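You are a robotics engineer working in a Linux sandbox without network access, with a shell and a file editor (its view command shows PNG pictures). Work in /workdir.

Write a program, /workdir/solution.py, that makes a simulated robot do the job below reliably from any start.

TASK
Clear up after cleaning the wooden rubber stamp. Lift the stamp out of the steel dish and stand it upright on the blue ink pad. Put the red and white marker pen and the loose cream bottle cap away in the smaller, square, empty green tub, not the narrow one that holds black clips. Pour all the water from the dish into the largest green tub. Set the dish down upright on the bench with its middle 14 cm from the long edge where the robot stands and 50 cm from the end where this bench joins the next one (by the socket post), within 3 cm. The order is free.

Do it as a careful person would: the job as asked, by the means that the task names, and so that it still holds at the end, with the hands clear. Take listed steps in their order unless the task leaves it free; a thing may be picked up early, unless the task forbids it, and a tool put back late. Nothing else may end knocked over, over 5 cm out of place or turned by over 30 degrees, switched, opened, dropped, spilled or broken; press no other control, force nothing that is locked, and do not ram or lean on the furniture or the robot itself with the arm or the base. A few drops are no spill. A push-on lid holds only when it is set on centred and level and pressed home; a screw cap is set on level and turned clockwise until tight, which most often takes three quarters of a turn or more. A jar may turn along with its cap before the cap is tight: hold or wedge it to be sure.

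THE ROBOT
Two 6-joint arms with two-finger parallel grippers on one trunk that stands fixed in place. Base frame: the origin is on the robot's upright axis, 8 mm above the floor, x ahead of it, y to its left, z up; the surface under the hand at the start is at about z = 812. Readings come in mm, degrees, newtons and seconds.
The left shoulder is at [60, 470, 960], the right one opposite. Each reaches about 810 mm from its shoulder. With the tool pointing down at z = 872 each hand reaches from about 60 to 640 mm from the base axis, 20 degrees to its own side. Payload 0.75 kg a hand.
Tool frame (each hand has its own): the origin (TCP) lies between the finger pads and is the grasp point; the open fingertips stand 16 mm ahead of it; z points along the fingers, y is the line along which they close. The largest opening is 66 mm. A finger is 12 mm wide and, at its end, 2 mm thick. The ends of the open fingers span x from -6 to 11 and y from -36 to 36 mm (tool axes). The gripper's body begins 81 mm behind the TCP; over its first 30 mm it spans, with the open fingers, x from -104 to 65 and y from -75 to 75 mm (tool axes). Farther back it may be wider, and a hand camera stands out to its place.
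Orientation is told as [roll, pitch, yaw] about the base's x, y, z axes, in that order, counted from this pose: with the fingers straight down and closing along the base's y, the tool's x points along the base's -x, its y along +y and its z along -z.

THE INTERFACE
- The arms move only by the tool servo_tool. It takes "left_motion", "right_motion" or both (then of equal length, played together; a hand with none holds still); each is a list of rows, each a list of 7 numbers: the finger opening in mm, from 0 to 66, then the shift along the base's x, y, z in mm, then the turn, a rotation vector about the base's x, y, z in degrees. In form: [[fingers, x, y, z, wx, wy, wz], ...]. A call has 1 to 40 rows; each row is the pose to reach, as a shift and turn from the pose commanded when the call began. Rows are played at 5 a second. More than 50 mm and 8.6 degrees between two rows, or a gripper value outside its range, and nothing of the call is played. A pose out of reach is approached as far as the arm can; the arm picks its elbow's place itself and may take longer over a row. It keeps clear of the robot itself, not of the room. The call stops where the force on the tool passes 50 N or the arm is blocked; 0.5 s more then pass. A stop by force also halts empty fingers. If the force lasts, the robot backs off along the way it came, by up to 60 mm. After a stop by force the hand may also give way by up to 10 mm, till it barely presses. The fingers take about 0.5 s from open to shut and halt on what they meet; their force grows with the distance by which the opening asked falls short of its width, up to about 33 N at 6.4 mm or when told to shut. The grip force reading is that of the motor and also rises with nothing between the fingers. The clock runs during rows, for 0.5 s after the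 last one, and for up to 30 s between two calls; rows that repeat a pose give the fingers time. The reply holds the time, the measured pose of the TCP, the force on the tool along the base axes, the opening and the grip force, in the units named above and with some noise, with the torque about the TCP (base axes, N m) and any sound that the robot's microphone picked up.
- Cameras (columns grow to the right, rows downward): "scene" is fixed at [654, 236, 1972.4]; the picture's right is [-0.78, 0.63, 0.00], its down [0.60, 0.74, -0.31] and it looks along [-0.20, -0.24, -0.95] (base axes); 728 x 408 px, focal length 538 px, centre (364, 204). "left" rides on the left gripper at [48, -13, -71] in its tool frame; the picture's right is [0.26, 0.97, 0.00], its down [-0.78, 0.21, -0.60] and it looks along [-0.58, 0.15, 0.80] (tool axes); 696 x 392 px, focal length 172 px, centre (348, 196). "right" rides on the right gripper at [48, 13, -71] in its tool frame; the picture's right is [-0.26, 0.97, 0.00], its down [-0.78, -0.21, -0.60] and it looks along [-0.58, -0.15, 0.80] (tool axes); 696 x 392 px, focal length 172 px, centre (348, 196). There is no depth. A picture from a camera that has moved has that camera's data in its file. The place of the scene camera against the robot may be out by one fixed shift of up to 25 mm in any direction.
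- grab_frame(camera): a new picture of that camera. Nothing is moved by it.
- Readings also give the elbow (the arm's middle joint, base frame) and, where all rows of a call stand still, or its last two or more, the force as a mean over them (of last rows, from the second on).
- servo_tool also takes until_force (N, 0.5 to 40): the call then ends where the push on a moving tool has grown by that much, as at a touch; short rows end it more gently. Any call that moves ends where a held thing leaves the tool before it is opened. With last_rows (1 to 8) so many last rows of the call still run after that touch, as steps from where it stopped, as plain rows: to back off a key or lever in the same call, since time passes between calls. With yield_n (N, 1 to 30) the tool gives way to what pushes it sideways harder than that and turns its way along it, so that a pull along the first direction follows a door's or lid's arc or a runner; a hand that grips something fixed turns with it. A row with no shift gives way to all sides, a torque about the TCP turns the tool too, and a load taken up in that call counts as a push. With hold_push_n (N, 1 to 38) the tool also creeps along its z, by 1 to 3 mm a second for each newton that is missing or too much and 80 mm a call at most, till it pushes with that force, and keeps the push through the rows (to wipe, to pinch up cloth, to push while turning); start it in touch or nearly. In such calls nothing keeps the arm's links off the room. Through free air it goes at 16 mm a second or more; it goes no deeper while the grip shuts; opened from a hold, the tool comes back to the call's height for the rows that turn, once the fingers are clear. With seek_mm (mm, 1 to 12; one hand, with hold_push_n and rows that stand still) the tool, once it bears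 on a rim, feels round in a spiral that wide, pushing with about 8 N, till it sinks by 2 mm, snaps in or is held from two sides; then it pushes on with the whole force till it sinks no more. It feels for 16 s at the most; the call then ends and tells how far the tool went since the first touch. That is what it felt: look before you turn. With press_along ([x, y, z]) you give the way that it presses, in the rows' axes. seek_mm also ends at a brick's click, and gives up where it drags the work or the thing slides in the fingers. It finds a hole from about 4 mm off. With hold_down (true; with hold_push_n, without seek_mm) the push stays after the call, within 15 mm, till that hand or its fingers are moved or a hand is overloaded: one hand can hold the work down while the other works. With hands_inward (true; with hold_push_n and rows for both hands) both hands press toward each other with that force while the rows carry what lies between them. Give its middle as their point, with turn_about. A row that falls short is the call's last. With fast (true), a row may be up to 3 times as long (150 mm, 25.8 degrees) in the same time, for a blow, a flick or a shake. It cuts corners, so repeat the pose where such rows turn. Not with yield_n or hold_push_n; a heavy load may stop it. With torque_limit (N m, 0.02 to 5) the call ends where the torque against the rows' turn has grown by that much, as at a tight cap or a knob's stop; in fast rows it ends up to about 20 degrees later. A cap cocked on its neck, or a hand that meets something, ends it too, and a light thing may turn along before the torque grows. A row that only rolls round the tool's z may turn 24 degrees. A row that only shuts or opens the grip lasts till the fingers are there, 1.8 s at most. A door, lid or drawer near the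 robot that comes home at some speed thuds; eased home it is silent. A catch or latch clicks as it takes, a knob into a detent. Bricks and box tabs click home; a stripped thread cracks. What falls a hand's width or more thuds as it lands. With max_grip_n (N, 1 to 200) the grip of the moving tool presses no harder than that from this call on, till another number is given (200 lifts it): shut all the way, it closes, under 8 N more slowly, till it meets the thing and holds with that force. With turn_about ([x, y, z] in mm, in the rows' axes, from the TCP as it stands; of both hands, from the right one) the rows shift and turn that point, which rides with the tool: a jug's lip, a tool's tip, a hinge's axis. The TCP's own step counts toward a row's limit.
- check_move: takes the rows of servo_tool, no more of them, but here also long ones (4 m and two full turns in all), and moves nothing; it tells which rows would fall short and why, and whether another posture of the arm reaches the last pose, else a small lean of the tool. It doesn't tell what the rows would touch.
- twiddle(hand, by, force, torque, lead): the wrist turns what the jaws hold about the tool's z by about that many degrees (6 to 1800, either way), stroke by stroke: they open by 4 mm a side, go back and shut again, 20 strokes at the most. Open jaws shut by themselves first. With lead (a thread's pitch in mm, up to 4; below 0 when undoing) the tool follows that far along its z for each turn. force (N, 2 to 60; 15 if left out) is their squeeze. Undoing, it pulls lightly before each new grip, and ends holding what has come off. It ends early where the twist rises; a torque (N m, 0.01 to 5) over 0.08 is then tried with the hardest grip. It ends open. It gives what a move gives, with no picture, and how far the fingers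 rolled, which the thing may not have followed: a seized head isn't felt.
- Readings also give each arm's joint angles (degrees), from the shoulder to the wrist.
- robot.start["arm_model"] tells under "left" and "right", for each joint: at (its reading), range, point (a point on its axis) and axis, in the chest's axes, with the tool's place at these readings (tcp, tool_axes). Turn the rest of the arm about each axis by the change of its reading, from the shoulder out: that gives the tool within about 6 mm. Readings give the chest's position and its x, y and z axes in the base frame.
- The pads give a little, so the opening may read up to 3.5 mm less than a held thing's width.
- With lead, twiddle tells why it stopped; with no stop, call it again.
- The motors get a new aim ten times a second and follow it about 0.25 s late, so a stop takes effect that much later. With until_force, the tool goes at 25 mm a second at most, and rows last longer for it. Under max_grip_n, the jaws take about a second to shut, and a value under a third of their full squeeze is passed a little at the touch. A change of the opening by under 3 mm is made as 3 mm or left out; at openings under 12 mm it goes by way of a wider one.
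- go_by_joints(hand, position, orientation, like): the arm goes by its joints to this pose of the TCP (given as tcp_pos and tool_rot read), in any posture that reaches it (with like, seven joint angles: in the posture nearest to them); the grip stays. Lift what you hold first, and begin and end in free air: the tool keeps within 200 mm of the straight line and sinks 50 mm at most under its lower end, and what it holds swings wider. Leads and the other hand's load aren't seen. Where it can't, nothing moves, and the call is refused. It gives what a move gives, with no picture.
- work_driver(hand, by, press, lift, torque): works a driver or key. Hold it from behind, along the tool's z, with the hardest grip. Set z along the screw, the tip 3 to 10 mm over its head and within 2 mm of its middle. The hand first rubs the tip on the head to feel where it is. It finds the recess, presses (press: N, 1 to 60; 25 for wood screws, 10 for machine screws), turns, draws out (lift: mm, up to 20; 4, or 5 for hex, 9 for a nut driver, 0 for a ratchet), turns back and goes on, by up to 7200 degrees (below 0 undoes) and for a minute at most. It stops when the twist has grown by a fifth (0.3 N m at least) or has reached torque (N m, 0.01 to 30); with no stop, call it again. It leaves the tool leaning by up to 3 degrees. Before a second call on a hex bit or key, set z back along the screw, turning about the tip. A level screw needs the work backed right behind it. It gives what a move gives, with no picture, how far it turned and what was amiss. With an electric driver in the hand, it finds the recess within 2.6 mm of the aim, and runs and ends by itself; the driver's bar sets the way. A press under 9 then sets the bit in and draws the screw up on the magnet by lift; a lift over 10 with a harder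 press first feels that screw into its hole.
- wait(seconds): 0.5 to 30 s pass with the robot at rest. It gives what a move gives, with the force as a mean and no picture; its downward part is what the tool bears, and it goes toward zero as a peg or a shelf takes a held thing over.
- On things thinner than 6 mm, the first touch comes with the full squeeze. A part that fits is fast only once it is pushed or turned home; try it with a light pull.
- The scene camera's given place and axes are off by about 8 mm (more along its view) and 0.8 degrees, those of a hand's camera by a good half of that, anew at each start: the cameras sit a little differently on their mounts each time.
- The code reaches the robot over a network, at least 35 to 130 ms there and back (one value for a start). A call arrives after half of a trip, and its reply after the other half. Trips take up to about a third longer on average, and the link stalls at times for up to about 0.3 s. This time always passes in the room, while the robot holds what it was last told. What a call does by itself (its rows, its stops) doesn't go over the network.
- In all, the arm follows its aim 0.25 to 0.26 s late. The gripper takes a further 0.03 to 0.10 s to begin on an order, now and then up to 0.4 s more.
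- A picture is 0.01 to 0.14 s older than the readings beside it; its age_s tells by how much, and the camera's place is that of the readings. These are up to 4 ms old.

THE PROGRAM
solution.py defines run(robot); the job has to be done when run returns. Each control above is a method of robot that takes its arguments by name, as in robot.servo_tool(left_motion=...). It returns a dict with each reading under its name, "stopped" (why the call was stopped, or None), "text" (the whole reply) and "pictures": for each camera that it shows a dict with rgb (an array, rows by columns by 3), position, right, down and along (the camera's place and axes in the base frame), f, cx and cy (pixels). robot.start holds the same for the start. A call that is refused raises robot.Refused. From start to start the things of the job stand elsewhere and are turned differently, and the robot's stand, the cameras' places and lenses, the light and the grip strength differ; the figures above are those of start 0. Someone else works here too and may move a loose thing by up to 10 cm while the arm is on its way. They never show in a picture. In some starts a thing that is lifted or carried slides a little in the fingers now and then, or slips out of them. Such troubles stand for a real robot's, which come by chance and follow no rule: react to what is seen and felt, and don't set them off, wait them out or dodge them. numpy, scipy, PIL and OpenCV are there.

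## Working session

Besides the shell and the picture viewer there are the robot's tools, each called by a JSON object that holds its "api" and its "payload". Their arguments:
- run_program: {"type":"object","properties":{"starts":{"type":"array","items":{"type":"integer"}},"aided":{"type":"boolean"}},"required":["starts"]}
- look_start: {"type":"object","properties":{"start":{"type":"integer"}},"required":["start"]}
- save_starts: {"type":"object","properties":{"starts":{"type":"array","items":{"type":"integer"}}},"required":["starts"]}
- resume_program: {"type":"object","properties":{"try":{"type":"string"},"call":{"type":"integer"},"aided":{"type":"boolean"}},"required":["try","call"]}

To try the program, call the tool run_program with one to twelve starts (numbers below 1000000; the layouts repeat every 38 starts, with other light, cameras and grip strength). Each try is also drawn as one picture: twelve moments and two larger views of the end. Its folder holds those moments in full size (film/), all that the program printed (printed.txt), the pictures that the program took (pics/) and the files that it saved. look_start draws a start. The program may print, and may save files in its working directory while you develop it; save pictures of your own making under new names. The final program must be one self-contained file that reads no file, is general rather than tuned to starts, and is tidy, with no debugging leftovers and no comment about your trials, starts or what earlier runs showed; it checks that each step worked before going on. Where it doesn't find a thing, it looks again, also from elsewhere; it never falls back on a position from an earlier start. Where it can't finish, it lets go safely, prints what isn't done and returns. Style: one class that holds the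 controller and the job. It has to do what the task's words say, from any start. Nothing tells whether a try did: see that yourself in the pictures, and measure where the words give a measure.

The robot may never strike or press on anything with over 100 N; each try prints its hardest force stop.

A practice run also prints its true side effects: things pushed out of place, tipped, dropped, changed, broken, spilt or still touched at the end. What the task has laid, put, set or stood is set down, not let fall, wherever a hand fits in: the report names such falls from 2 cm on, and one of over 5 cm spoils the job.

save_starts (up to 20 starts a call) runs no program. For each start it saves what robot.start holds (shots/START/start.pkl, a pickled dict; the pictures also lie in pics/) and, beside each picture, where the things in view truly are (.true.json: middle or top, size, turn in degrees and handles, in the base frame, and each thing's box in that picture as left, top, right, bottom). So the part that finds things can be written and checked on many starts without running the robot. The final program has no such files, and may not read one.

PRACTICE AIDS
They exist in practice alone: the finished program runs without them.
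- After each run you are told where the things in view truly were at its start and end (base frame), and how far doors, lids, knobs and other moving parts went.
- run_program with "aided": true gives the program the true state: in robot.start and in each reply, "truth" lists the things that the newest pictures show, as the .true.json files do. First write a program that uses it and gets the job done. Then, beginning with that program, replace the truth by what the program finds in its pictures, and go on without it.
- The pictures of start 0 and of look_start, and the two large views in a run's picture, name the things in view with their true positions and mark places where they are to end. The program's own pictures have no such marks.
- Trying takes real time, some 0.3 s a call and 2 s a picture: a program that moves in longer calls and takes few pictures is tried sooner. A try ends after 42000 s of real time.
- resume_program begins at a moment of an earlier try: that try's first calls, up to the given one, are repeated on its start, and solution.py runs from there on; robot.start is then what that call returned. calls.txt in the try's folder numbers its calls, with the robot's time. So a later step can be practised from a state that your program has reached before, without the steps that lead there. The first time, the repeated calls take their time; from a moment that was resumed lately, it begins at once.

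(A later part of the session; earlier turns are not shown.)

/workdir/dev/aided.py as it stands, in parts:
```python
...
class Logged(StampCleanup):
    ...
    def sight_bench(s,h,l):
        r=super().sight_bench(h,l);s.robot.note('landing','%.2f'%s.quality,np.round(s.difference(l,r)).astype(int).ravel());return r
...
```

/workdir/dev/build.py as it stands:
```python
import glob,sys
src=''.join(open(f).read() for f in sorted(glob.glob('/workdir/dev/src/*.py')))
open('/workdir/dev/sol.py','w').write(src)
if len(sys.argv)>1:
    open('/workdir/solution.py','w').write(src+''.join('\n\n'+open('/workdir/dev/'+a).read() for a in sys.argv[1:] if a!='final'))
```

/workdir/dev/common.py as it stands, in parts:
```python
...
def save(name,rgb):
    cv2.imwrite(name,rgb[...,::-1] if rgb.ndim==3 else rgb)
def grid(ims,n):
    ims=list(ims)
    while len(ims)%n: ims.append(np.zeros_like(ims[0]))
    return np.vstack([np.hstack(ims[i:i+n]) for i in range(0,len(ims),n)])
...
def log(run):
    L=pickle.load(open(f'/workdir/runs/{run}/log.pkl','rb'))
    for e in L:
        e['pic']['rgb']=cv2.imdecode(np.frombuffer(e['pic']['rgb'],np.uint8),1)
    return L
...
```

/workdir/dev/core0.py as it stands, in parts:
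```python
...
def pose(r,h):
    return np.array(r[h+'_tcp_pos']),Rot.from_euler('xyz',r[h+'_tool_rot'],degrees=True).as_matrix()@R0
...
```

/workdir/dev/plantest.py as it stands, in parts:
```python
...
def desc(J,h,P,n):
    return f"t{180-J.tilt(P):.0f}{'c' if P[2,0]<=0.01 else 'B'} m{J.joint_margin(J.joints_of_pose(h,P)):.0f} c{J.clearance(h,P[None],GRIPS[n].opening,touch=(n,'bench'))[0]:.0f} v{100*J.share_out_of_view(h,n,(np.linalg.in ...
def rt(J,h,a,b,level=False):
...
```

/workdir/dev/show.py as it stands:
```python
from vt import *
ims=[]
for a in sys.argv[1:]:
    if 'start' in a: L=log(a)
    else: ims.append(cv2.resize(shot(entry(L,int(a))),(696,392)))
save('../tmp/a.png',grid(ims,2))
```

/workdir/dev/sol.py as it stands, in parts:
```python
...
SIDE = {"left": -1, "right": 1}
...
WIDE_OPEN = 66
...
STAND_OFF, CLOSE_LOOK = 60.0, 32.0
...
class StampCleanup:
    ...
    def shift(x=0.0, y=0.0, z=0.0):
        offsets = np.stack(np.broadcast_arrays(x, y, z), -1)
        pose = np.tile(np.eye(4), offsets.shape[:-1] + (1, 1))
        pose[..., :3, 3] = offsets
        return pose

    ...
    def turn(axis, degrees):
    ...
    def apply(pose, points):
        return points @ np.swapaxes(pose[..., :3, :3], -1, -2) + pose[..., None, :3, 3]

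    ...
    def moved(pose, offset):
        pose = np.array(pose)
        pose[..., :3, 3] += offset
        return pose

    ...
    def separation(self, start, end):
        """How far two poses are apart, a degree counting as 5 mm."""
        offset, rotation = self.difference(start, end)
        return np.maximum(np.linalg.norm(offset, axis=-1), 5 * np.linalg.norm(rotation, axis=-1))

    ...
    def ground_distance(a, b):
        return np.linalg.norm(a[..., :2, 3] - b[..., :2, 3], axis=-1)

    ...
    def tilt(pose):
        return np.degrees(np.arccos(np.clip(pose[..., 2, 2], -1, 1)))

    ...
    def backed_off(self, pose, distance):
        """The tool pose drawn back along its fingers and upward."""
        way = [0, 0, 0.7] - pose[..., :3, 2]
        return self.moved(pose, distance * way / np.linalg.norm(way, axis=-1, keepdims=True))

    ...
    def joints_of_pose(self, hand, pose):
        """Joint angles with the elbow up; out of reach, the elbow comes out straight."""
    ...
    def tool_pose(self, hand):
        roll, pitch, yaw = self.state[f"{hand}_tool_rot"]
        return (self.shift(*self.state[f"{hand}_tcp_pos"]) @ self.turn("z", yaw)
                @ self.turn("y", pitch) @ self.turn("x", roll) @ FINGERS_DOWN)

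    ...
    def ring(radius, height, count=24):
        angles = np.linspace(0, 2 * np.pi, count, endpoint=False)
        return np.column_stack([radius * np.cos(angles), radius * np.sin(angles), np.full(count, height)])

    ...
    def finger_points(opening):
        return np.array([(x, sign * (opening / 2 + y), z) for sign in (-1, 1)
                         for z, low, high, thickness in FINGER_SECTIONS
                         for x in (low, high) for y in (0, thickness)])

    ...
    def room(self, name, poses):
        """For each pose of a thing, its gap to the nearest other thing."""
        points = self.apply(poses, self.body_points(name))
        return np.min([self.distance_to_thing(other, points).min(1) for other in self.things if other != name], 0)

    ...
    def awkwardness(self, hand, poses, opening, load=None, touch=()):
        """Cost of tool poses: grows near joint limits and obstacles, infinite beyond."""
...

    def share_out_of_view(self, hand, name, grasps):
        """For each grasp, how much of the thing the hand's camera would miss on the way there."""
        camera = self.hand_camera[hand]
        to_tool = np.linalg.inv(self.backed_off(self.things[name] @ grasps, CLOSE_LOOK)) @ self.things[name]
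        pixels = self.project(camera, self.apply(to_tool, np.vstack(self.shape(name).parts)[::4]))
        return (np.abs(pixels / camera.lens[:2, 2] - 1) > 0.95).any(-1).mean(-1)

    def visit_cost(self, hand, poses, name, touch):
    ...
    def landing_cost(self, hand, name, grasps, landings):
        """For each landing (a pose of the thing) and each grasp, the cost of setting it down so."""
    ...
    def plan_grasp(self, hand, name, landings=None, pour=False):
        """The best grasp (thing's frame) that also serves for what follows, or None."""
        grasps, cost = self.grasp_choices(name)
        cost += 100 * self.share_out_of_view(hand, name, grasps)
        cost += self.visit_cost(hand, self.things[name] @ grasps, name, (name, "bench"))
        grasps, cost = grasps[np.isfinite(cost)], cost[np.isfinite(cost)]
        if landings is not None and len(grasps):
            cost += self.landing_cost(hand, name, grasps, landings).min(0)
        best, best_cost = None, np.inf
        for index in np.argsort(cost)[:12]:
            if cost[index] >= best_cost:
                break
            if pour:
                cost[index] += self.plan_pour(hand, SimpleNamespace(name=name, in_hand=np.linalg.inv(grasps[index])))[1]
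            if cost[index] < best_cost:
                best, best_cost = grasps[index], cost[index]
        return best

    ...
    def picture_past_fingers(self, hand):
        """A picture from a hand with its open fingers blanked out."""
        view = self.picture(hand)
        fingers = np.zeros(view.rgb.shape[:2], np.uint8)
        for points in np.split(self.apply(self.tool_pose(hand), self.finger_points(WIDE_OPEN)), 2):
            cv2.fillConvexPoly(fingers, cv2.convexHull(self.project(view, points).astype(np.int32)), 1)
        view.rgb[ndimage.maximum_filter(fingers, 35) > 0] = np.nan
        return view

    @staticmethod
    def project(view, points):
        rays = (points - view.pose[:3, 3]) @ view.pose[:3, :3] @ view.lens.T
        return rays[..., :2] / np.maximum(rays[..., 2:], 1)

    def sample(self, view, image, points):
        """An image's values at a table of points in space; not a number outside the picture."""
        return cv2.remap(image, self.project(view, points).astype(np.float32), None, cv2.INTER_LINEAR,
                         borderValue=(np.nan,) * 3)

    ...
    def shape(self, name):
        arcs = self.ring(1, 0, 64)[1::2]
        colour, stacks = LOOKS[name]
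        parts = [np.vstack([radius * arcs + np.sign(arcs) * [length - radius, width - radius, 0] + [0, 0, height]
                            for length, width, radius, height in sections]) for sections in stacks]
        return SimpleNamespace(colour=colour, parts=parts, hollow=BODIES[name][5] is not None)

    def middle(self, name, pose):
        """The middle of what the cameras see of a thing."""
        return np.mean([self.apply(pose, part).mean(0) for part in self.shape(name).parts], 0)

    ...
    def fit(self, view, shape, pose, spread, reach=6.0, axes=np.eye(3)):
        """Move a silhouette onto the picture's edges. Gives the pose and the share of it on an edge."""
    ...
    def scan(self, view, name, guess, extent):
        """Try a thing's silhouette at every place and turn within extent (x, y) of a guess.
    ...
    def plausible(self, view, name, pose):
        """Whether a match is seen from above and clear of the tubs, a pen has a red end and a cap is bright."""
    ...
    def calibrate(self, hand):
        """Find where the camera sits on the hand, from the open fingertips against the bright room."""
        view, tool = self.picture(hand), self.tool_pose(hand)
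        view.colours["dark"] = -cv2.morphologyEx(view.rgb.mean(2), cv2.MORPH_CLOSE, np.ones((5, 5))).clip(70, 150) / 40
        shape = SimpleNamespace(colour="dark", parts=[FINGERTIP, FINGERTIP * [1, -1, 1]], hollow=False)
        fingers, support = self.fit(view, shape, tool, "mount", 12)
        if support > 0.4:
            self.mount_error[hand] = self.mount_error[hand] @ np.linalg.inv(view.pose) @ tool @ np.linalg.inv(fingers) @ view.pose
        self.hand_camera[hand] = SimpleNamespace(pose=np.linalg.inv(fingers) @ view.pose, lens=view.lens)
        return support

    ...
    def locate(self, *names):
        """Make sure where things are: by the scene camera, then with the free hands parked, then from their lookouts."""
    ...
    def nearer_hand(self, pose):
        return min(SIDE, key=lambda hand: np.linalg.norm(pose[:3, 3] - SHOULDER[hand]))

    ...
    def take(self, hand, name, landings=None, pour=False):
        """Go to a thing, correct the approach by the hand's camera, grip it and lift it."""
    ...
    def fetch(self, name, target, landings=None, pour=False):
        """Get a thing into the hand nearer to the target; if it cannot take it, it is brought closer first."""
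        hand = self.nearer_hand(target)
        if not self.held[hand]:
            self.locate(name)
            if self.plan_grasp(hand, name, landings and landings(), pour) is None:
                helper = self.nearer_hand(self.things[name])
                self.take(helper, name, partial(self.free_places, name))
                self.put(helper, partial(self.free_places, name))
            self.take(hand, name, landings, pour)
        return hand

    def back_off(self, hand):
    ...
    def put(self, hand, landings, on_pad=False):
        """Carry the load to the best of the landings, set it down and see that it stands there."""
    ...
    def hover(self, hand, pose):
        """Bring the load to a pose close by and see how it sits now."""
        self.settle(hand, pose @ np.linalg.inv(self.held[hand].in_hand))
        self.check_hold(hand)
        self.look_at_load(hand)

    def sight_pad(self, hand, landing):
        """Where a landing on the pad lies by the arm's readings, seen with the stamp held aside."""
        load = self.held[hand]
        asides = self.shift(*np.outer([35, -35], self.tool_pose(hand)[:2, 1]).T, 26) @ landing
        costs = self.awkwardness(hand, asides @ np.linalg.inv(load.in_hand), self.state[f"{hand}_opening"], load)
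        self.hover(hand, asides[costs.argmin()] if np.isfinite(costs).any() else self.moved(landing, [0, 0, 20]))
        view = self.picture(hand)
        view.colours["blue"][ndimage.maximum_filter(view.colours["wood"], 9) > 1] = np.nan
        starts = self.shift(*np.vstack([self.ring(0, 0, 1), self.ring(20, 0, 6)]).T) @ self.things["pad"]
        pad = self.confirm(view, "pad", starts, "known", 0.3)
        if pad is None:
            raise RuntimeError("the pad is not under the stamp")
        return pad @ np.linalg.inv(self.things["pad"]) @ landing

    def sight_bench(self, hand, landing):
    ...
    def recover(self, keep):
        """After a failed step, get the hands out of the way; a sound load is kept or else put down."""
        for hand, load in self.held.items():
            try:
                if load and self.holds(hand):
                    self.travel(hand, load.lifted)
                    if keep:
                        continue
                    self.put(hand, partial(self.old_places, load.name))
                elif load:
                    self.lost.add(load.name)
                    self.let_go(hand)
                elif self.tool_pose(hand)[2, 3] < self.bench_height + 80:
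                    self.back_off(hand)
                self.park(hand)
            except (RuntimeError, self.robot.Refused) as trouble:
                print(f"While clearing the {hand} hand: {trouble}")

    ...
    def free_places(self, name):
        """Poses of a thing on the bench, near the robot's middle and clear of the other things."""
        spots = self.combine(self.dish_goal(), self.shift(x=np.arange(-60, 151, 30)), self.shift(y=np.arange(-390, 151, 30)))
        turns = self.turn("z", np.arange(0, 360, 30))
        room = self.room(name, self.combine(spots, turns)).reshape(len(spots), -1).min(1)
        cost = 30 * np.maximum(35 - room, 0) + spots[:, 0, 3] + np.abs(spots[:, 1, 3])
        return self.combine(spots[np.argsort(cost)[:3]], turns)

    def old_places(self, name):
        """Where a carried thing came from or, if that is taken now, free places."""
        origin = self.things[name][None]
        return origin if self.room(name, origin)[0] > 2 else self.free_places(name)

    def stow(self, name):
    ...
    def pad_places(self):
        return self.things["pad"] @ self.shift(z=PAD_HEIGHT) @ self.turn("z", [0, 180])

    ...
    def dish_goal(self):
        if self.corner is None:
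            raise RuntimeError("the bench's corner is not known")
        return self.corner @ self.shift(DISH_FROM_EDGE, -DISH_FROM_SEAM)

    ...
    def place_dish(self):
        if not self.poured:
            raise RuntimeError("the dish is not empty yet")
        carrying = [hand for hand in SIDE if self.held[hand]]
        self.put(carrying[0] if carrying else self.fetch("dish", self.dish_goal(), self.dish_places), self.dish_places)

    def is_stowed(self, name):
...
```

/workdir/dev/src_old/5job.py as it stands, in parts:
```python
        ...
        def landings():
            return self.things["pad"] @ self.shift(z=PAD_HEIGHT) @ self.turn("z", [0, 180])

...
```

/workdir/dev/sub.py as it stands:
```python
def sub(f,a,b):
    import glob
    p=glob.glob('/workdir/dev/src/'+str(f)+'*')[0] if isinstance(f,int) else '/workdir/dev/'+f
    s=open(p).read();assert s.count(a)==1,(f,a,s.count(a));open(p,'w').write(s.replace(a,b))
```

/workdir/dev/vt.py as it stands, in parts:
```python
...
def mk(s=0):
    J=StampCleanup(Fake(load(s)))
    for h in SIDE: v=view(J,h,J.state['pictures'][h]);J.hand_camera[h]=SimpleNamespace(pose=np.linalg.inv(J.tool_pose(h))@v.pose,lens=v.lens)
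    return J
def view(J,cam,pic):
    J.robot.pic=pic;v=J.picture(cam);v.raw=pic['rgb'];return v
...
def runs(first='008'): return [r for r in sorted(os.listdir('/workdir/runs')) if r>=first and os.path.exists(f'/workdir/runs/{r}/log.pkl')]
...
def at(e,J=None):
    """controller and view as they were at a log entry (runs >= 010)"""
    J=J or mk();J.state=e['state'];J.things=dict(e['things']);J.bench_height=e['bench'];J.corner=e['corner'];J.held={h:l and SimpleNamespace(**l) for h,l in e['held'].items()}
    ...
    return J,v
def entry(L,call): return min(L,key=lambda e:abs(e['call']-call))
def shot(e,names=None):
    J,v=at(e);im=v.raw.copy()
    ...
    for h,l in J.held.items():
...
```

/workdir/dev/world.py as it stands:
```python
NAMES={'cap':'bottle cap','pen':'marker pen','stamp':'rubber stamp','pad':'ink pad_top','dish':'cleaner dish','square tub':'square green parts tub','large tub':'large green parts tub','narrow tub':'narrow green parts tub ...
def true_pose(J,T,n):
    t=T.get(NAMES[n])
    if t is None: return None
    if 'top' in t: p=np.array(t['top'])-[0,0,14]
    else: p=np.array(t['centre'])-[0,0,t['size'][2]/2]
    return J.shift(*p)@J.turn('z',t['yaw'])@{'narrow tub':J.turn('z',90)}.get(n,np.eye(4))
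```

```bash
cd /workdir/dev; cat > /tmp/e.py <<'E'
from sub import sub
sub(3,'''    def share_out_of_view(self, hand, name, grasps):
        """For each grasp, how much of the thing the hand's camera would miss on the way there."""
        camera = self.hand_camera[hand]
        to_tool = np.linalg.inv(self.backed_off(self.things[name] @ grasps, CLOSE_LOOK)) @ self.things[name]
        pixels = self.project(camera, self.apply(to_tool, np.vstack(self.shape(name).parts)[::4]))
        return (np.abs(pixels / camera.lens[:2, 2] - 1) > 0.95).any(-1).mean(-1)
''','''    def share_hidden(self, hand, name, tools):
        """For each tool pose, how much of a thing is outside the hand camera's picture or behind the load."""
        camera, load = self.hand_camera[hand], self.held[hand]
        solids = [self.apply(load.in_hand, part) for part in self.shape(load.name).parts] if load else []
        blind = ndimage.maximum_filter(self.silhouette(camera, solids), 21, mode="constant", cval=1)
        corners = np.vstack(self.shape(name).parts)[::4]
        points = np.vstack(np.linspace(corners, np.roll(corners, 1, 0), 3, endpoint=False))
        in_tool = self.apply(np.linalg.inv(tools) @ self.things[name], points)
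        return np.nan_to_num(self.sample(camera, blind, in_tool), nan=1).mean(1)
''')
sub(3,"cost += 100 * self.share_out_of_view(hand, name, grasps)","cost += 100 * self.share_hidden(hand, name, self.backed_off(self.things[name] @ grasps, CLOSE_LOOK))")
sub('plantest.py',"J.share_out_of_view(h,n,(np.linalg.inv(J.things[n])@P)[None])","J.share_hidden(h,n,J.backed_off(P[None],CLOSE_LOOK))")
sub(4,'''        fingers = np.zeros(view.rgb.shape[:2], np.uint8)
        for points in np.split(self.apply(self.tool_pose(hand), self.finger_points(WIDE_OPEN)), 2):
            cv2.fillConvexPoly(fingers, cv2.convexHull(self.project(view, points).astype(np.int32)), 1)
        view.rgb[ndimage.maximum_filter(fingers, 35) > 0] = np.nan
        return view
''','''        fingers = np.split(self.apply(self.tool_pose(hand), self.finger_points(WIDE_OPEN)), 2)
        view.rgb[ndimage.maximum_filter(self.silhouette(view, fingers), 35) > 0] = np.nan
        return view

    def silhouette(self, view, solids):
        """An image that is 1 where a view shows one of some convex solids."""
        image = np.zeros(view.rgb.shape[:2], np.float32)
        for points in solids:
            cv2.fillConvexPoly(image, cv2.convexHull(self.project(view, points).astype(np.int32)), 1)
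        return image
''')
sub(4,"SimpleNamespace(pose=np.linalg.inv(fingers) @ view.pose, lens=view.lens)","SimpleNamespace(pose=np.linalg.inv(fingers) @ view.pose, lens=view.lens, rgb=view.rgb)")
sub(6,'''        asides = self.shift(*np.outer([35, -35], self.tool_pose(hand)[:2, 1]).T, 26) @ landing
        costs = self.awkwardness(hand, asides @ np.linalg.inv(load.in_hand), self.state[f"{hand}_opening"], load)
        self.hover(hand, asides[costs.argmin()] if np.isfinite(costs).any() else self.moved(landing, [0, 0, 20]))
''','''        offsets = np.vstack([self.ring(radius, 30) for radius in (0, 35, 55, 75)])
        asides = self.shift(*offsets.T) @ landing
        tools = asides @ np.linalg.inv(load.in_hand)
        costs = (self.awkwardness(hand, tools, self.state[f"{hand}_opening"], load)
                 + 100 * self.share_hidden(hand, "pad", tools) + 0.3 * self.ground_distance(asides, landing))
        self.hover(hand, asides[costs.argmin()])
''')
sub(6,'''        if pad is None:
            raise RuntimeError("the pad is not under the stamp")
        return pad @ np.linalg.inv(self.things["pad"]) @ landing
''','''        if pad is not None:
            return pad @ np.linalg.inv(self.things["pad"]) @ landing
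        survey = self.survey()
        if "pad" not in survey.seen - survey.moved:
            raise RuntimeError("the pad is not under the stamp")
        return self.sight_bench(hand, landing)
''')
sub(6,'''        hand = self.nearer_hand(target)
        if not self.held[hand]:
            self.locate(name)
            if self.plan_grasp(hand, name, landings and landings(), pour) is None:
                helper = self.nearer_hand(self.things[name])
                self.take(helper, name, partial(self.free_places, name))
                self.put(helper, partial(self.free_places, name))
            self.take(hand, name, landings, pour)
        return hand
''','''        for hand, load in self.held.items():
            if load and load.name == name:
                return hand
            if load:
                raise RuntimeError(f"the {hand} hand still holds the {load.name}")
        self.locate(name)
        hand = self.nearer_hand(target)
        if self.plan_grasp(hand, name, landings and landings(), pour) is None:
            helper = self.nearer_hand(self.things[name])
            self.take(helper, name, partial(self.free_places, name))
            self.put(helper, partial(self.free_places, name))
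        self.take(hand, name, landings, pour)
        return hand
''')
sub(6,'''        carrying = [hand for hand in SIDE if self.held[hand]]
        self.put(carrying[0] if carrying else self.fetch("dish", self.dish_goal(), self.dish_places), self.dish_places)
''','''        self.put(self.fetch("dish", self.dish_goal(), self.dish_places), self.dish_places)
''')
sub(6,'''    def old_places(self, name):
        """Where a carried thing came from or, if that is taken now, free places."""
        origin = self.things[name][None]
        return origin if self.room(name, origin)[0] > 2 else self.free_places(name)
''','''    def old_places(self, hand):
        """Where a hand's load came from or, if that is taken or out of reach now, free places."""
        load = self.held[hand]
        places = self.things[load.name] @ self.turn("z", [0, -15, 15])
        costs = self.landing_cost(hand, load.name, np.linalg.inv(load.in_hand)[None], places)
        usable = np.isfinite(costs[:, 0]) & (self.room(load.name, places) > 2)
        return places[usable] if usable.any() else self.free_places(load.name)
''')
sub(6,"partial(self.old_places, load.name)","partial(self.old_places, hand)")
E
PYTHONPATH=. python3 /tmp/e.py; python3 build.py world.py aided.py; cat plantest.py; head -c 2500 ../runs/012_start88/notes.txt
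```

```text
from vt import *
import time
exec(open('world.py').read())
np.set_printoptions(linewidth=200,suppress=True)
def setup(s):
    J=mk(s);T=truth(s)
    o,R,z=bench(T);J.bench_height=z
    for n in NAMES:
        p=true_pose(J,T,n)
        if p is not None: J.things[n]=p
    J.corner=J.shift(*o,z)@J.turn('z',np.degrees(np.arctan2(R[1,0],R[0,0])))
    return J
def desc(J,h,P,n):
    return f"t{180-J.tilt(P):.0f}{'c' if P[2,0]<=0.01 else 'B'} m{J.joint_margin(J.joints_of_pose(h,P)):.0f} c{J.clearance(h,P[None],GRIPS[n].opening,touch=(n,'bench'))[0]:.0f} v{100*J.share_hidden(h,n,J.backed_off(P[None],CLOSE_LOOK))[0]:.0f}"
def rt(J,h,a,b,level=False):
    try: return f"^{J.route(h,a,b)[:,2,3].max()-max(a[2,3],b[2,3]):.0f}"
    except RuntimeError: return '^FAIL'
if __name__=='__main__':
  for s in range(38):
    J=setup(s);out=[];t0=time.time();h='right';cur=J.home[h]
    for n in('pen','cap'):
        g=J.plan_grasp(h,n)
        if g is None: out.append(n+' NONE');J.things.pop(n);continue
        P=J.things[n]@g;o=n+' '+rt(J,h,cur,J.backed_off(P,60))+desc(J,h,P,n)
        J.held[h]=SimpleNamespace(name=n,in_hand=np.linalg.inv(g))
        a,b=J.plan_release(h);o+=' '+rt(J,h,J.backed_off(P,30),a)+f" z{b[2,3]-J.bench_height-170:.0f}";cur=a
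        J.held[h]=None;J.things.pop(n);out.append(o)
    L=J.things['pad']@J.shift(z=14)@J.turn('z',[0,180])
    g=J.plan_grasp(h,'stamp',L)
    if g is None: out.append('stamp NONE')
    else:
        P=J.things['stamp']@g;Q=L[J.landing_cost(h,'stamp',g[None],L).argmin()]@g;o='st '+rt(J,h,cur,J.backed_off(P,60))
        J.held[h]=SimpleNamespace(name='stamp',in_hand=np.linalg.inv(g))
        out.append(o+desc(J,h,P,'stamp')+rt(J,h,J.raised(h,P,P[2,3]+60),J.moved(Q,[0,0,30]),True)+' '+desc(J,h,Q,'stamp'))
    J.things['stamp']=L[0];h='left'
    L=J.corner@J.shift(140,-500)@J.turn('z',np.arange(0,360,15))
    g=J.plan_grasp(h,'dish',L,True)
    if g is None: out.append('dish NONE')
    else:
        P=J.things['dish']@g;Q=L[J.landing_cost(h,'dish',g[None],L).argmin()]@g;o='di '+rt(J,h,J.home[h],J.backed_off(P,60))
        J.held[h]=SimpleNamespace(name='dish',in_hand=np.linalg.inv(g));path,c=J.plan_pour(h,J.held[h])
        out.append(o+desc(J,h,P,'dish')+rt(J,h,J.raised(h,P,P[2,3]+25),path[0],True)+f' pour{c:.0f}'+rt(J,h,path[0],J.moved(Q,[0,0,30]),True)+' '+desc(J,h,Q,'dish'))
    print(s,' | '.join(out),f'{time.time()-t0:.0f}s')
0.0 #0 == map the bench
0.0 #0 look_around
3.0 #2 calib left 0.6175220742803967 [-2.2 -0.2  6.3]
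15.4 #12 calib right 0.695977956108044 [3.  0.5 2.9]
22.9 #19 goal [430. 133. 829.] [-8. -0.  2.] edge 0.90/0.30 seam 0.56/0.04
22.9 #19 squ[15 -8  2]  lar[-4 -1  2]  dis[-5  2  2]  sta[-4  2  2]  pad[1 0 2]  pen[-1  1  1]  cap[-5 -1  2] 
22.9 #19 == put the pen into the square tub
22.9 #20 survey moved square tub [ 760. -224.  829.] [2 4 2] tilt 0/0
41.8 #26 MOVED marker pen [462. -37. 837.] -> [445. -37. 837.] 29
44.0 #27 MOVED marker pen [445. -37. 837.] -> [405. -38. 837.] 149
44.0 #27 survey moved pen [418. -38. 829.] [13  0  1] tilt 149/0
44.0 #28 MOVED marker pen [405. -38. 837.] -> [364. -31. 838.] 72
45.8 #29 survey moved pen [362. -31. 829.] [-2  0  0] tilt 72/0
48.1 #32 look pen 0.98 [ 4  7 -2  0  0  2] [ 2  7 -2] tilt 72/0
50.3 #34 look pen 0.95 [ 0  0 -2  1  0  0] [ 2  7 -4] tilt 72/1
52.7 #35 contact [-0.5 -2.9  1.2]
52.7 #36 MOVED marker pen [364. -31. 838.] -> [373. -39. 838.] 88
54.3 #36 fingers 0 15.5
55.9 #37 load pen 0.95 15.5 [0 0 0 0 0 0] [-8 14 -4] tilt 88/1
70.6 #48 servo_tool STOP None heard thud
72.2 #48 fingers 32 31.6
74.2 #49 == put the cap into the square tub
82.0 #58 look cap 0.98 [ 2  0  4  0 -2  1] [-1  5  3] tilt 0/2
83.8 #60 look cap 0.96 [ 0 -1 -1  0 -1  1] [-2  4  2] tilt 0/3
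86.0 #61 contact [-1.2 -0.1 -0.3]
88.0 #62 fingers 0 35.3
89.6 #64 load cap 0.79 35.3 [ 0  1  1  0 -2  0] [-3  5  1] tilt 0/5
108.1 #77 servo_tool STOP None heard thud
109.8 #77 fingers 50 50.3
111.2 #79 == stand the stamp on the ink pad
122.6 #90 look stamp 0.65 [-4 -3 -1 -2 -1  4] [-6  6  1] tilt 0/3
127.4 #94 recover True the right hand does not see the stamp [65.9, 65.9]
132.4 #95 == pour the water into the large tub
132.4 #96 recover True the stamp is still in the dish [65.9, 65.9]
132.4 #96 == set the dish down at its place
132.4 #96 recover True the dish is not empty yet [65.9, 65.9]
132.4 #96 recover False None [65.9, 65.9]
132.4 #103 == stand the stamp on the ink pad
143.2 #112 look stamp 0.86 [-4 -2 -1 -2 -1  4] [-5  7  0] tilt 0/3
145.0 #114 look stamp 0.85 [-1  0  0  0  1  0] [-6  7  0] tilt 0/3
147.2 #115 contact [ 4.4 -4.4  3.2]
148.8 #116 fingers 0 27.4
151.0 #118 load stamp 0.67 27.6 [ 2 -4 -5  1 -4 -1] [-9  5  0] tilt 0/5
160.0 #125 load stamp 0.66 27.6 [ 1  1 -1 -1 -1  0] [-10   9  -2] tilt 4/2
160.0 #126 recover True the pad is not under the stamp [65.9, 27.6]
174.9 #136 load stamp 0.68 27.6 [0 0 0 0 0 0] [-10   9  -2] tilt 5/1
174.9 
```

```bash
cd /workdir/dev; sed -i 's/SimpleNamespace(pose=np.linalg.inv(J.tool_pose(h))@v.pose,lens=v.lens)/SimpleNamespace(pose=np.linalg.inv(J.tool_pose(h))@v.pose,lens=v.lens,rgb=v.rgb)/' vt.py; python3 show.py 012_start88 90 94 112 114
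```

```text
(no output)
```

View /workdir/tmp/a.png

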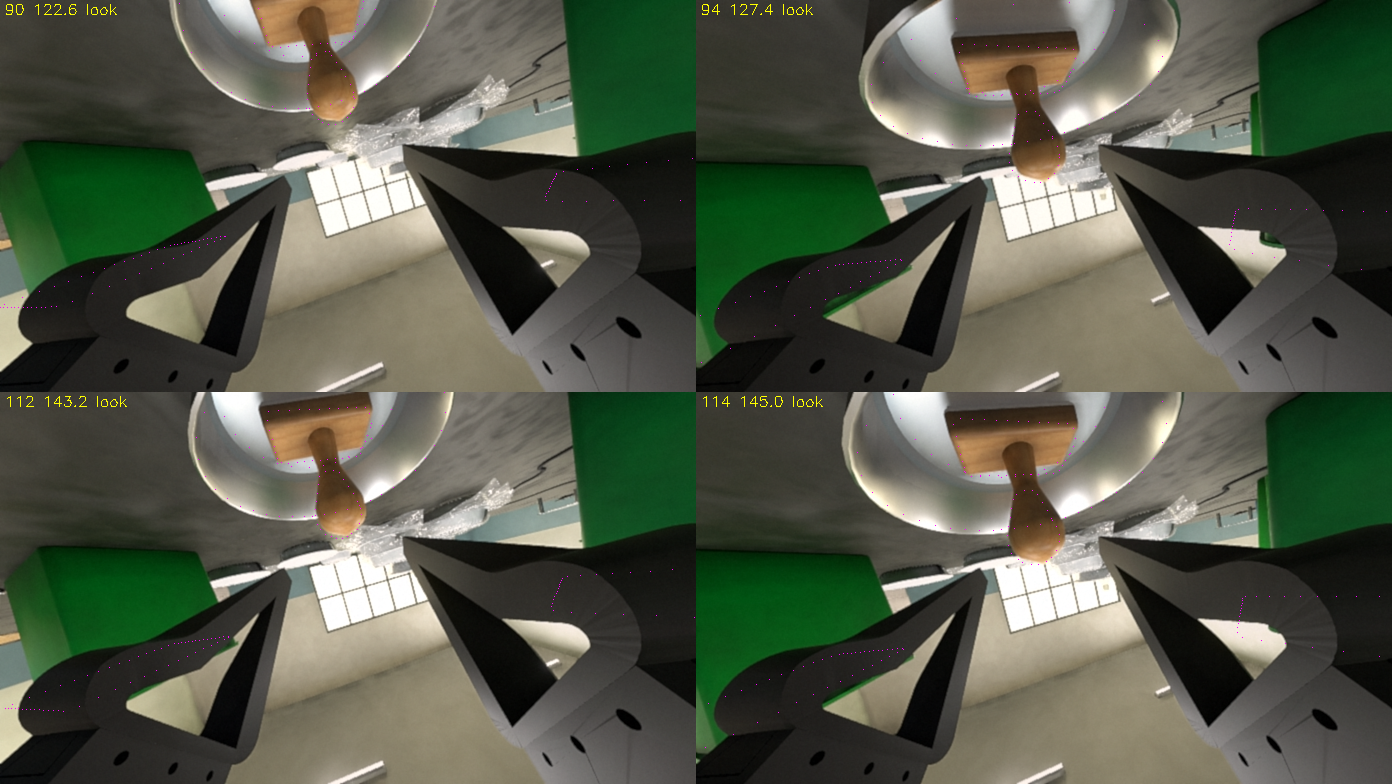

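```bash
cd /workdir/dev; cat > t34.py <<'E'
from vt import *
L=log('012_start88')
for c in (90,94,112,114):
    J,v=at(entry(L,c));g=J.things['stamp'];m=J.middle('stamp',g);print(c,v.pose[:3,3]-m, J.joints_of_pose('right',J.tool_pose('right')).round())
    for z in (0,-9,9):
        for s,ct in J.scan(v,'stamp',J.shift(z=z)@g,(40,40))[:2]:
            p,su=J.fit(v,J.shape('stamp'),s,'near');print('  ',z,round(ct,2),round(su,2),J.plausible(v,'stamp',p))
E
python3 t34.py; sed -n 88,96p ../runs/012_start88/calls.txt | cut -c1-200
```

```text
90 [-114.93650376  -32.97123805   73.709421  ] [ 56.  46.  58. -59.  34.  72.]
   0 0.69 0.61 True
   -9 0.61 0.62 True
   9 0.61 0.61 True
94 [-102.40273624  -32.36218679   34.53800714] [ 55.  51.  56. -60.  30.  69.]
   0 0.77 0.85 False
   0 0.22 0.15 False
   -9 0.69 0.85 False
   -9 0.25 0.08 True
   9 0.57 0.85 False
   9 0.33 0.35 False
112 [-114.39059505  -32.56538278   60.13376448] [ 56.  48.  58. -59.  34.  72.]
   0 0.87 0.84 True
   -9 0.77 0.84 True
   -9 0.21 0.08 True
   9 0.61 0.83 True
114 [-100.24506885  -30.59789181   40.45879221] [ 55.  52.  54. -58.  31.  67.]
   0 0.79 0.86 True
   0 0.23 0.16 True
   -9 0.67 0.86 True
   9 0.55 0.54 True
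   9 0.47 0.32 False
88 122.6 s servo_tool
89 122.7 s grab_frame
90 122.9 s grab_frame
91 124.6 s servo_tool
92 126.0 s servo_tool
93 127.4 s servo_tool
94 127.5 s grab_frame
95 132.4 s servo_tool
96 132.5 s grab_frame
```

```bash
cd /workdir/dev; python3 - <<'E'
from sub import sub
sub(4,"< 0.4 * self.ground_distance(view.pose, middle):","< 0.45 * (self.ground_distance(view.pose, middle) - 100):")
E
python3 build.py world.py aided.py; grep -H MOVED ../runs/01*/notes.txt | awk '{print}' | cut -c9-140 | head -70
```

```text
010_start39/notes.txt:95.3 #74 MOVED marker pen [ 764. -299.  841.] -> [ 774. -319.  841.] 36
010_start49/notes.txt:149.4 #118 MOVED cleaner dish [563.   5. 847.] -> [558.   3. 850.] 3
011_start39/notes.txt:38.3 #26 MOVED marker pen [ 437. -153.  837.] -> [ 428. -218.  838.] 93
011_start39/notes.txt:105.1 #80 MOVED marker pen [ 769. -282.  840.] -> [ 778. -279.  840.] 162
011_start51/notes.txt:93.3 #69 MOVED marker pen [ 566. -262.  833.] -> [ 558. -268.  833.] 126
011_start52/notes.txt:144.8 #119 MOVED cleaner dish [507.  39. 848.] -> [507.  45. 851.] 3
011_start63/notes.txt:101.7 #77 MOVED marker pen [ 640. -158.  824.] -> [ 665. -145.  825.] 144
012_start54/notes.txt:101.4 #68 MOVED marker pen [ 630. -274.  834.] -> [ 624. -268.  834.] 0
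012_start55/notes.txt:45.4 #34 MOVED marker pen [301. -28. 820.] -> [294. -32. 819.] 32
012_start55/notes.txt:93.1 #72 MOVED marker pen [ 683. -179.  824.] -> [ 697. -179.  823.] 145
012_start65/notes.txt:94.8 #67 MOVED marker pen [ 644. -262.  832.] -> [ 668. -269.  834.] 90
012_start88/notes.txt:41.8 #26 MOVED marker pen [462. -37. 837.] -> [445. -37. 837.] 29
012_start88/notes.txt:44.0 #27 MOVED marker pen [445. -37. 837.] -> [405. -38. 837.] 149
012_start88/notes.txt:44.0 #28 MOVED marker pen [405. -38. 837.] -> [364. -31. 838.] 72
012_start88/notes.txt:52.7 #36 MOVED marker pen [364. -31. 838.] -> [373. -39. 838.] 88
```

{"api": "run_program", "payload": {"starts": [88,56], "aided": true}}

```text
start 88: the program ran to its end; ended at 221 s after 162 calls; force stops 0; side effects: none; picture: runs/013_start88/film.png
truly, at the start (base frame, mm): rubber stamp middle [562.0, 61.0, 870.0], turned 93.0 degrees; ink pad top [524.0, -292.0, 841.0], turned 66.0 degrees; marker pen middle [462.0, -37.0, 837.0], turned -93.0 degrees; square green parts tub middle [758.0, -228.0, 912.0], turned 120.0 degrees; bottle cap middle [418.0, 133.0, 838.0], turned 93.0 degrees; cleaner dish middle [563.0, 61.0, 849.0], turned 93.0 degrees; large green parts tub middle [491.0, 382.0, 922.0], turned -21.0 degrees; black packing bench top [847.0, -343.0, 827.0], turned 93.0 degrees; sealer plug middle [375.0, 731.0, 927.0], turned 93.0 degrees; ink pad middle [491.0, -278.0, 835.0], turned 66.0 degrees; narrow green parts tub middle [629.0, 625.0, 912.0], turned 93.0 degrees
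truly, at the end (base frame, mm): rubber stamp middle [537.0, -294.0, 881.0], turned 68.0 degrees; ink pad top [524.0, -292.0, 842.0], turned 66.0 degrees; marker pen middle [782.0, -220.0, 840.0], turned 94.0 degrees; square green parts tub middle [758.0, -228.0, 912.0], turned 120.0 degrees; bottle cap middle [744.0, -206.0, 842.0], turned 77.0 degrees; cleaner dish middle [432.0, 131.0, 849.0], turned 117.0 degrees; large green parts tub middle [491.0, 382.0, 922.0], turned -21.0 degrees; sealer plug middle [375.0, 731.0, 927.0], turned 93.0 degrees; ink pad middle [491.0, -278.0, 836.0], turned 66.0 degrees
truly, parts that move: spring clip turns from 0 (shut) to 140 (open) degrees: -0 at the start, -0 to -0 on the way, -0 at the end; spring clip turns from 0 (shut) to 140 (open) degrees: -0 at the start, -0 to -0 on the way, -0 at the end; spring clip turns from 0 (shut) to 140 (open) degrees: -0 at the start, -0 to -0 on the way, -0 at the end; spring clip turns from 0 (shut) to 140 (open) degrees: -0 at the start, -0 to -0 on the way, -0 at the end; spring clip turns from 0 (shut) to 140 (open) degrees: -0 at the start, -0 to -0 on the way, -0 at the end; spring clip turns from 0 (shut) to 140 (open) degrees: -0 at the start, -0 to -0 on the way, -0 at the end; spring clip turns from 0 (shut) to 140 (open) degrees: -0 at the start, -0 to -0 on the way, -0 at the end
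22.9 #19 goal [431. 133. 829.] [-8. -0.  2.] edge 0.90/0.35 seam 0.60/0.10
22.9 #20 survey moved square tub [ 760. -224.  829.] [2 4 2] tilt 0/0
106.7 #75 MOVED marker pen [ 764. -224.  841.] -> [ 782. -220.  840.] 36
154.3 #114 survey moved stamp [ 538. -291.  842.] [1 3 0] tilt 0/0
219.1 #162 dish [-6. -3.  0.] stamp [  3 -13  14] 0 pen [ -5 -25   4] cap [26  1  4] 77 pics

start 56: the program ran to its end; ended at 208 s after 153 calls; force stops 0; side effects: none; picture: runs/013_start56/film.png
truly, at the start (base frame, mm): rubber stamp middle [545.0, 15.0, 871.0], turned 90.0 degrees; ink pad top [465.0, -240.0, 842.0], turned 152.0 degrees; marker pen middle [328.0, -89.0, 837.0], turned -74.0 degrees; square green parts tub middle [651.0, -185.0, 913.0], turned 95.0 degrees; bottle cap middle [405.0, 94.0, 839.0], turned 90.0 degrees; cleaner dish middle [545.0, 15.0, 849.0], turned 90.0 degrees; large green parts tub middle [549.0, 343.0, 923.0], turned -157.0 degrees; black packing bench top [807.0, -405.0, 828.0], turned 90.0 degrees; sealer plug middle [395.0, 694.0, 928.0], turned 90.0 degrees; ink pad middle [449.0, -272.0, 836.0], turned 152.0 degrees; spring clip middle [573.0, -509.0, 835.0], turned 27.0 degrees; spring clip middle [572.0, -526.0, 837.0], turned 29.0 degrees; spring clip middle [569.0, -554.0, 836.0], turned -20.0 degrees; spring clip middle [593.0, -529.0, 840.0], turned 73.0 degrees; spring clip middle [598.0, -515.0, 834.0], turned 78.0 degrees; spring clip middle [592.0, -561.0, 836.0], turned -26.0 degrees
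truly, at the end (base frame, mm): rubber stamp middle [465.0, -234.0, 881.0], turned 153.0 degrees; ink pad top [465.0, -240.0, 842.0], turned 152.0 degrees; marker pen middle [655.0, -217.0, 842.0], turned 32.0 degrees; square green parts tub middle [651.0, -185.0, 913.0], turned 95.0 degrees; bottle cap middle [604.0, -169.0, 843.0], turned 33.0 degrees; cleaner dish middle [421.0, 100.0, 849.0], turned 122.0 degrees; large green parts tub middle [549.0, 343.0, 923.0], turned -157.0 degrees; black packing bench top [807.0, -405.0, 828.0], turned 90.0 degrees; sealer plug middle [395.0, 694.0, 928.0], turned 90.0 degrees; ink pad middle [449.0, -272.0, 836.0], turned 152.0 degrees; spring clip middle [573.0, -509.0, 835.0], turned 27.0 degrees; spring clip middle [572.0, -526.0, 837.0], turned 29.0 degrees; spring clip middle [569.0, -554.0, 836.0], turned -20.0 degrees; spring clip middle [593.0, -529.0, 840.0], turned 73.0 degrees; narrow green parts tub middle [643.0, 574.0, 913.0], turned 90.0 degrees; spring clip middle [598.0, -515.0, 834.0], turned 78.0 degrees
truly, parts that move: spring clip turns from 0 (shut) to 140 (open) degrees: -0 at the start, -0 to -0 on the way, -0 at the end; spring clip turns from 0 (shut) to 140 (open) degrees: -0 at the start, -0 to -0 on the way, -0 at the end; spring clip turns from 0 (shut) to 140 (open) degrees: -0 at the start, -0 to -0 on the way, -0 at the end; spring clip turns from 0 (shut) to 140 (open) degrees: -0 at the start, -0 to -0 on the way, -0 at the end; spring clip turns from 0 (shut) to 140 (open) degrees: -0 at the start, -0 to -0 on the way, -0 at the end; spring clip turns from 0 (shut) to 140 (open) degrees: -0 at the start, -0 to -0 on the way, -0 at the end; spring clip turns from 0 (shut) to 140 (open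) degrees: -0 at the start, -0 to -0 on the way, -0 at the end
22.3 #19 goal [429.  99. 824.] [ 4.  5. -4.] edge 0.82/0.34 seam 0.64/0.01
206.3 #153 dish [-4.  6. -0.] stamp [ 3 -5 14] 0 pen [-32  -1   5] cap [20 45  4] 73 pics
```

```bash
cd /workdir/dev; for r in 013_start88 013_start56; do sed -n '/stand the stamp/,/pour the water/p' ../runs/$r/notes.txt; done; cat > t23.py <<'E'
from vt import *
ims=[]
for r in sys.argv[1:]:
    L=log(r);E=[i for i,e in enumerate(L) if e['tag'][0]=='sight_pad']
    for i in E[:1]:
        for e in L[i:i+3]: ims.append(cv2.resize(shot(e,['pad']),(522,294),interpolation=cv2.INTER_AREA))
save('../tmp/a.png',grid(ims,3))
E
python3 t23.py 013_start88 013_start56
```

```text
109.9 #77 == stand the stamp on the ink pad
121.4 #88 look stamp 0.70 [-5 -2 -2 -2 -1  4] [-6  6  1] tilt 0/3
126.2 #92 look stamp 0.82 [-1  0 -1 -1  1 -1] [-6  6  0] tilt 0/3
128.2 #93 contact [2.3 0.7 3.9]
129.8 #94 fingers 0 27.7
132.2 #96 load stamp 0.70 27.9 [ 2  0 -3  1 -3 -1] [-8  5  0] tilt 1/4
140.2 #102 load stamp 0.69 27.9 [ 1  1 -2  0 -3 -1] [-10   8  -3] tilt 3/4
140.2 #103 landing pad 0.38 [-1 -2 -1  0 -1  3]
143.7 #106 load stamp 0.68 27.9 [0 0 0 0 0 0] [-11   8  -3] tilt 4/2
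145.7 #107 contact [ 1.7 -0.2  3.7]
147.1 #108 contact [3.5 1.  8.1]
148.7 #109 fingers 50.0 49.8
150.8 #111 look stamp 0.68 [ 6  0  0 -3 -1  3] [-11   6  -1] tilt 0/4
150.8 #111 == pour the water into the large tub
106.4 #75 == stand the stamp on the ink pad
111.3 #82 look stamp 0.81 [ 2  0 -1 -2 -4  1] [ 0  6 -3] tilt 0/4
114.4 #85 look stamp 0.81 [-2  2  1  0  0  0] [-2  7 -2] tilt 0/4
116.4 #86 contact [-0.2 -0.6 -0.4]
118.0 #87 fingers 0 27.5
120.1 #89 load stamp 0.70 27.5 [ 1  0 -3 -1  0  0] [-4  6 -1] tilt 1/3
135.3 #100 load stamp 0.75 27.5 [ 0  0  1 -1  1  0] [-7 -1 -9] tilt 3/1
135.3 #101 landing pad 0.56 [-7 -5 -8 -2  0  3]
138.9 #104 load stamp 0.78 27.5 [ 0 -1 -1  1 -1  0] [ -6   0 -10] tilt 2/1
140.8 #105 contact [1.  3.  5.7]
142.4 #106 fingers 50.0 49.5
144.4 #108 look stamp 0.79 [ 2 -1  1 -2 -1 -2] [ -4  -2 -10] tilt 0/5
144.4 #108 == pour the water into the large tub
```

View /workdir/tmp/a.png

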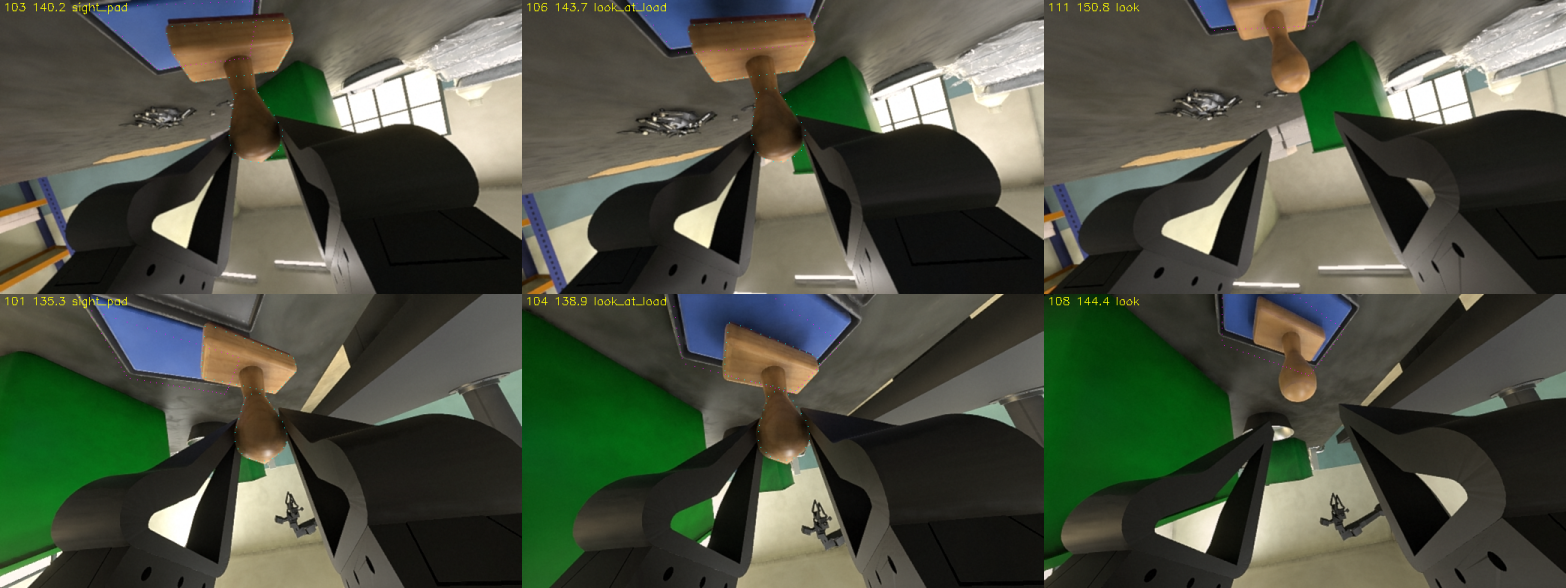

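```bash
cd /workdir/dev; cat > t33.py <<'E'
from vt import *
for r in runs('012'):
    E=[e for e in log(r) if e['tag'][0] in('sight_pad','sight_landing') and e['cam']=='right' and e['held']['right']['name']=='stamp']
    if not E: continue
    J,v=at(E[0]);h='right';J.hand_camera[h]=SimpleNamespace(pose=np.linalg.inv(J.tool_pose(h))@v.pose,lens=v.lens,rgb=v.rgb);l=J.held[h]
    pl=J.pad_places();cur=J.tool_pose(h)@l.in_hand;landing=pl[J.separation(pl,cur).argmin()]
    out=[]
    for rad in (35,55,75,95):
      for z in (25,55):
        off=J.ring(rad,z,24);tools=J.shift(*off.T)@landing@np.linalg.inv(l.in_hand)
        hd=J.share_hidden(h,'pad',tools);c=J.awkwardness(h,tools,27,l);k=(hd*300+c).argmin()
        out.append('%d/%d: %.2f c%.0f'%(rad,z,hd[k],c[k]))
    print(r,'tilt %.0f'%(180-J.tilt(J.tool_pose(h))),'now %.2f'%J.share_hidden(h,'pad',J.tool_pose(h)[None])[0],(cur-landing)[:3,3].round(),*out,sep=' | ')
E
python3 t33.py
```

```text
012_start53 | tilt 30 | now 0.29 | [13. 34. 27.] | 35/25: 0.29 c0 | 35/55: 0.27 c0 | 55/25: 0.31 c0 | 55/55: 0.24 c9 | 75/25: 0.25 c0 | 75/55: 0.25 c0 | 95/25: 0.00 c0 | 95/55: 0.23 c0
012_start54 | tilt 36 | now 0.50 | [ 2. 36. 27.] | 35/25: 0.46 c0 | 35/55: 0.33 c0 | 55/25: 0.29 c0 | 55/55: 0.33 c0 | 75/25: 0.25 c0 | 75/55: 0.25 c0 | 95/25: 0.21 c0 | 95/55: 0.21 c0
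012_start55 | tilt 43 | now 0.71 | [-27. -24.  26.] | 35/25: 0.47 c0 | 35/55: 0.54 c0 | 55/25: 0.33 c0 | 55/55: 0.34 c0 | 75/25: 0.29 c0 | 75/55: 0.29 c0 | 95/25: 0.29 c0 | 95/55: 0.33 c0
012_start56 | tilt 41 | now 0.58 | [-34.  -8.  27.] | 35/25: 0.54 c0 | 35/55: 0.58 c0 | 55/25: 0.33 c3 | 55/55: 0.54 c0 | 75/25: 0.29 c0 | 75/55: 0.50 c0 | 95/25: 0.22 c0 | 95/55: 0.29 c0
012_start65 | tilt 24 | now 0.62 | [-28. -22.  25.] | 35/25: 0.46 c0 | 35/55: 0.41 c0 | 55/25: 0.29 c0 | 55/55: 0.25 c0 | 75/25: 0.21 c0 | 75/55: 0.17 c0 | 95/25: 0.00 c0 | 95/55: 0.17 c0
012_start88 | tilt 57 | now 0.79 | [ 4. 34. 26.] | 35/25: 0.71 c0 | 35/55: 0.66 c0 | 55/25: 0.33 c0 | 55/55: 0.58 c0 | 75/25: 0.46 c0 | 75/55: 0.33 c0 | 95/25: 0.38 c0 | 95/55: 0.43 c0
013_start56 | tilt 40 | now 0.29 | [-66. -37.  30.] | 35/25: 0.33 c0 | 35/55: 0.54 c0 | 55/25: 0.33 c37 | 55/55: 0.54 c0 | 75/25: 0.29 c0 | 75/55: 0.30 c19 | 95/25: 0.21 c0 | 95/55: 0.29 c0
013_start88 | tilt 59 | now 0.64 | [-34.  38.  31.] | 35/25: 0.69 c1 | 35/55: 0.74 c0 | 55/25: 0.38 c0 | 55/55: 0.58 c0 | 75/25: 0.33 c1 | 75/55: 0.33 c0 | 95/25: 0.40 c0 | 95/55: 0.50 c0
```

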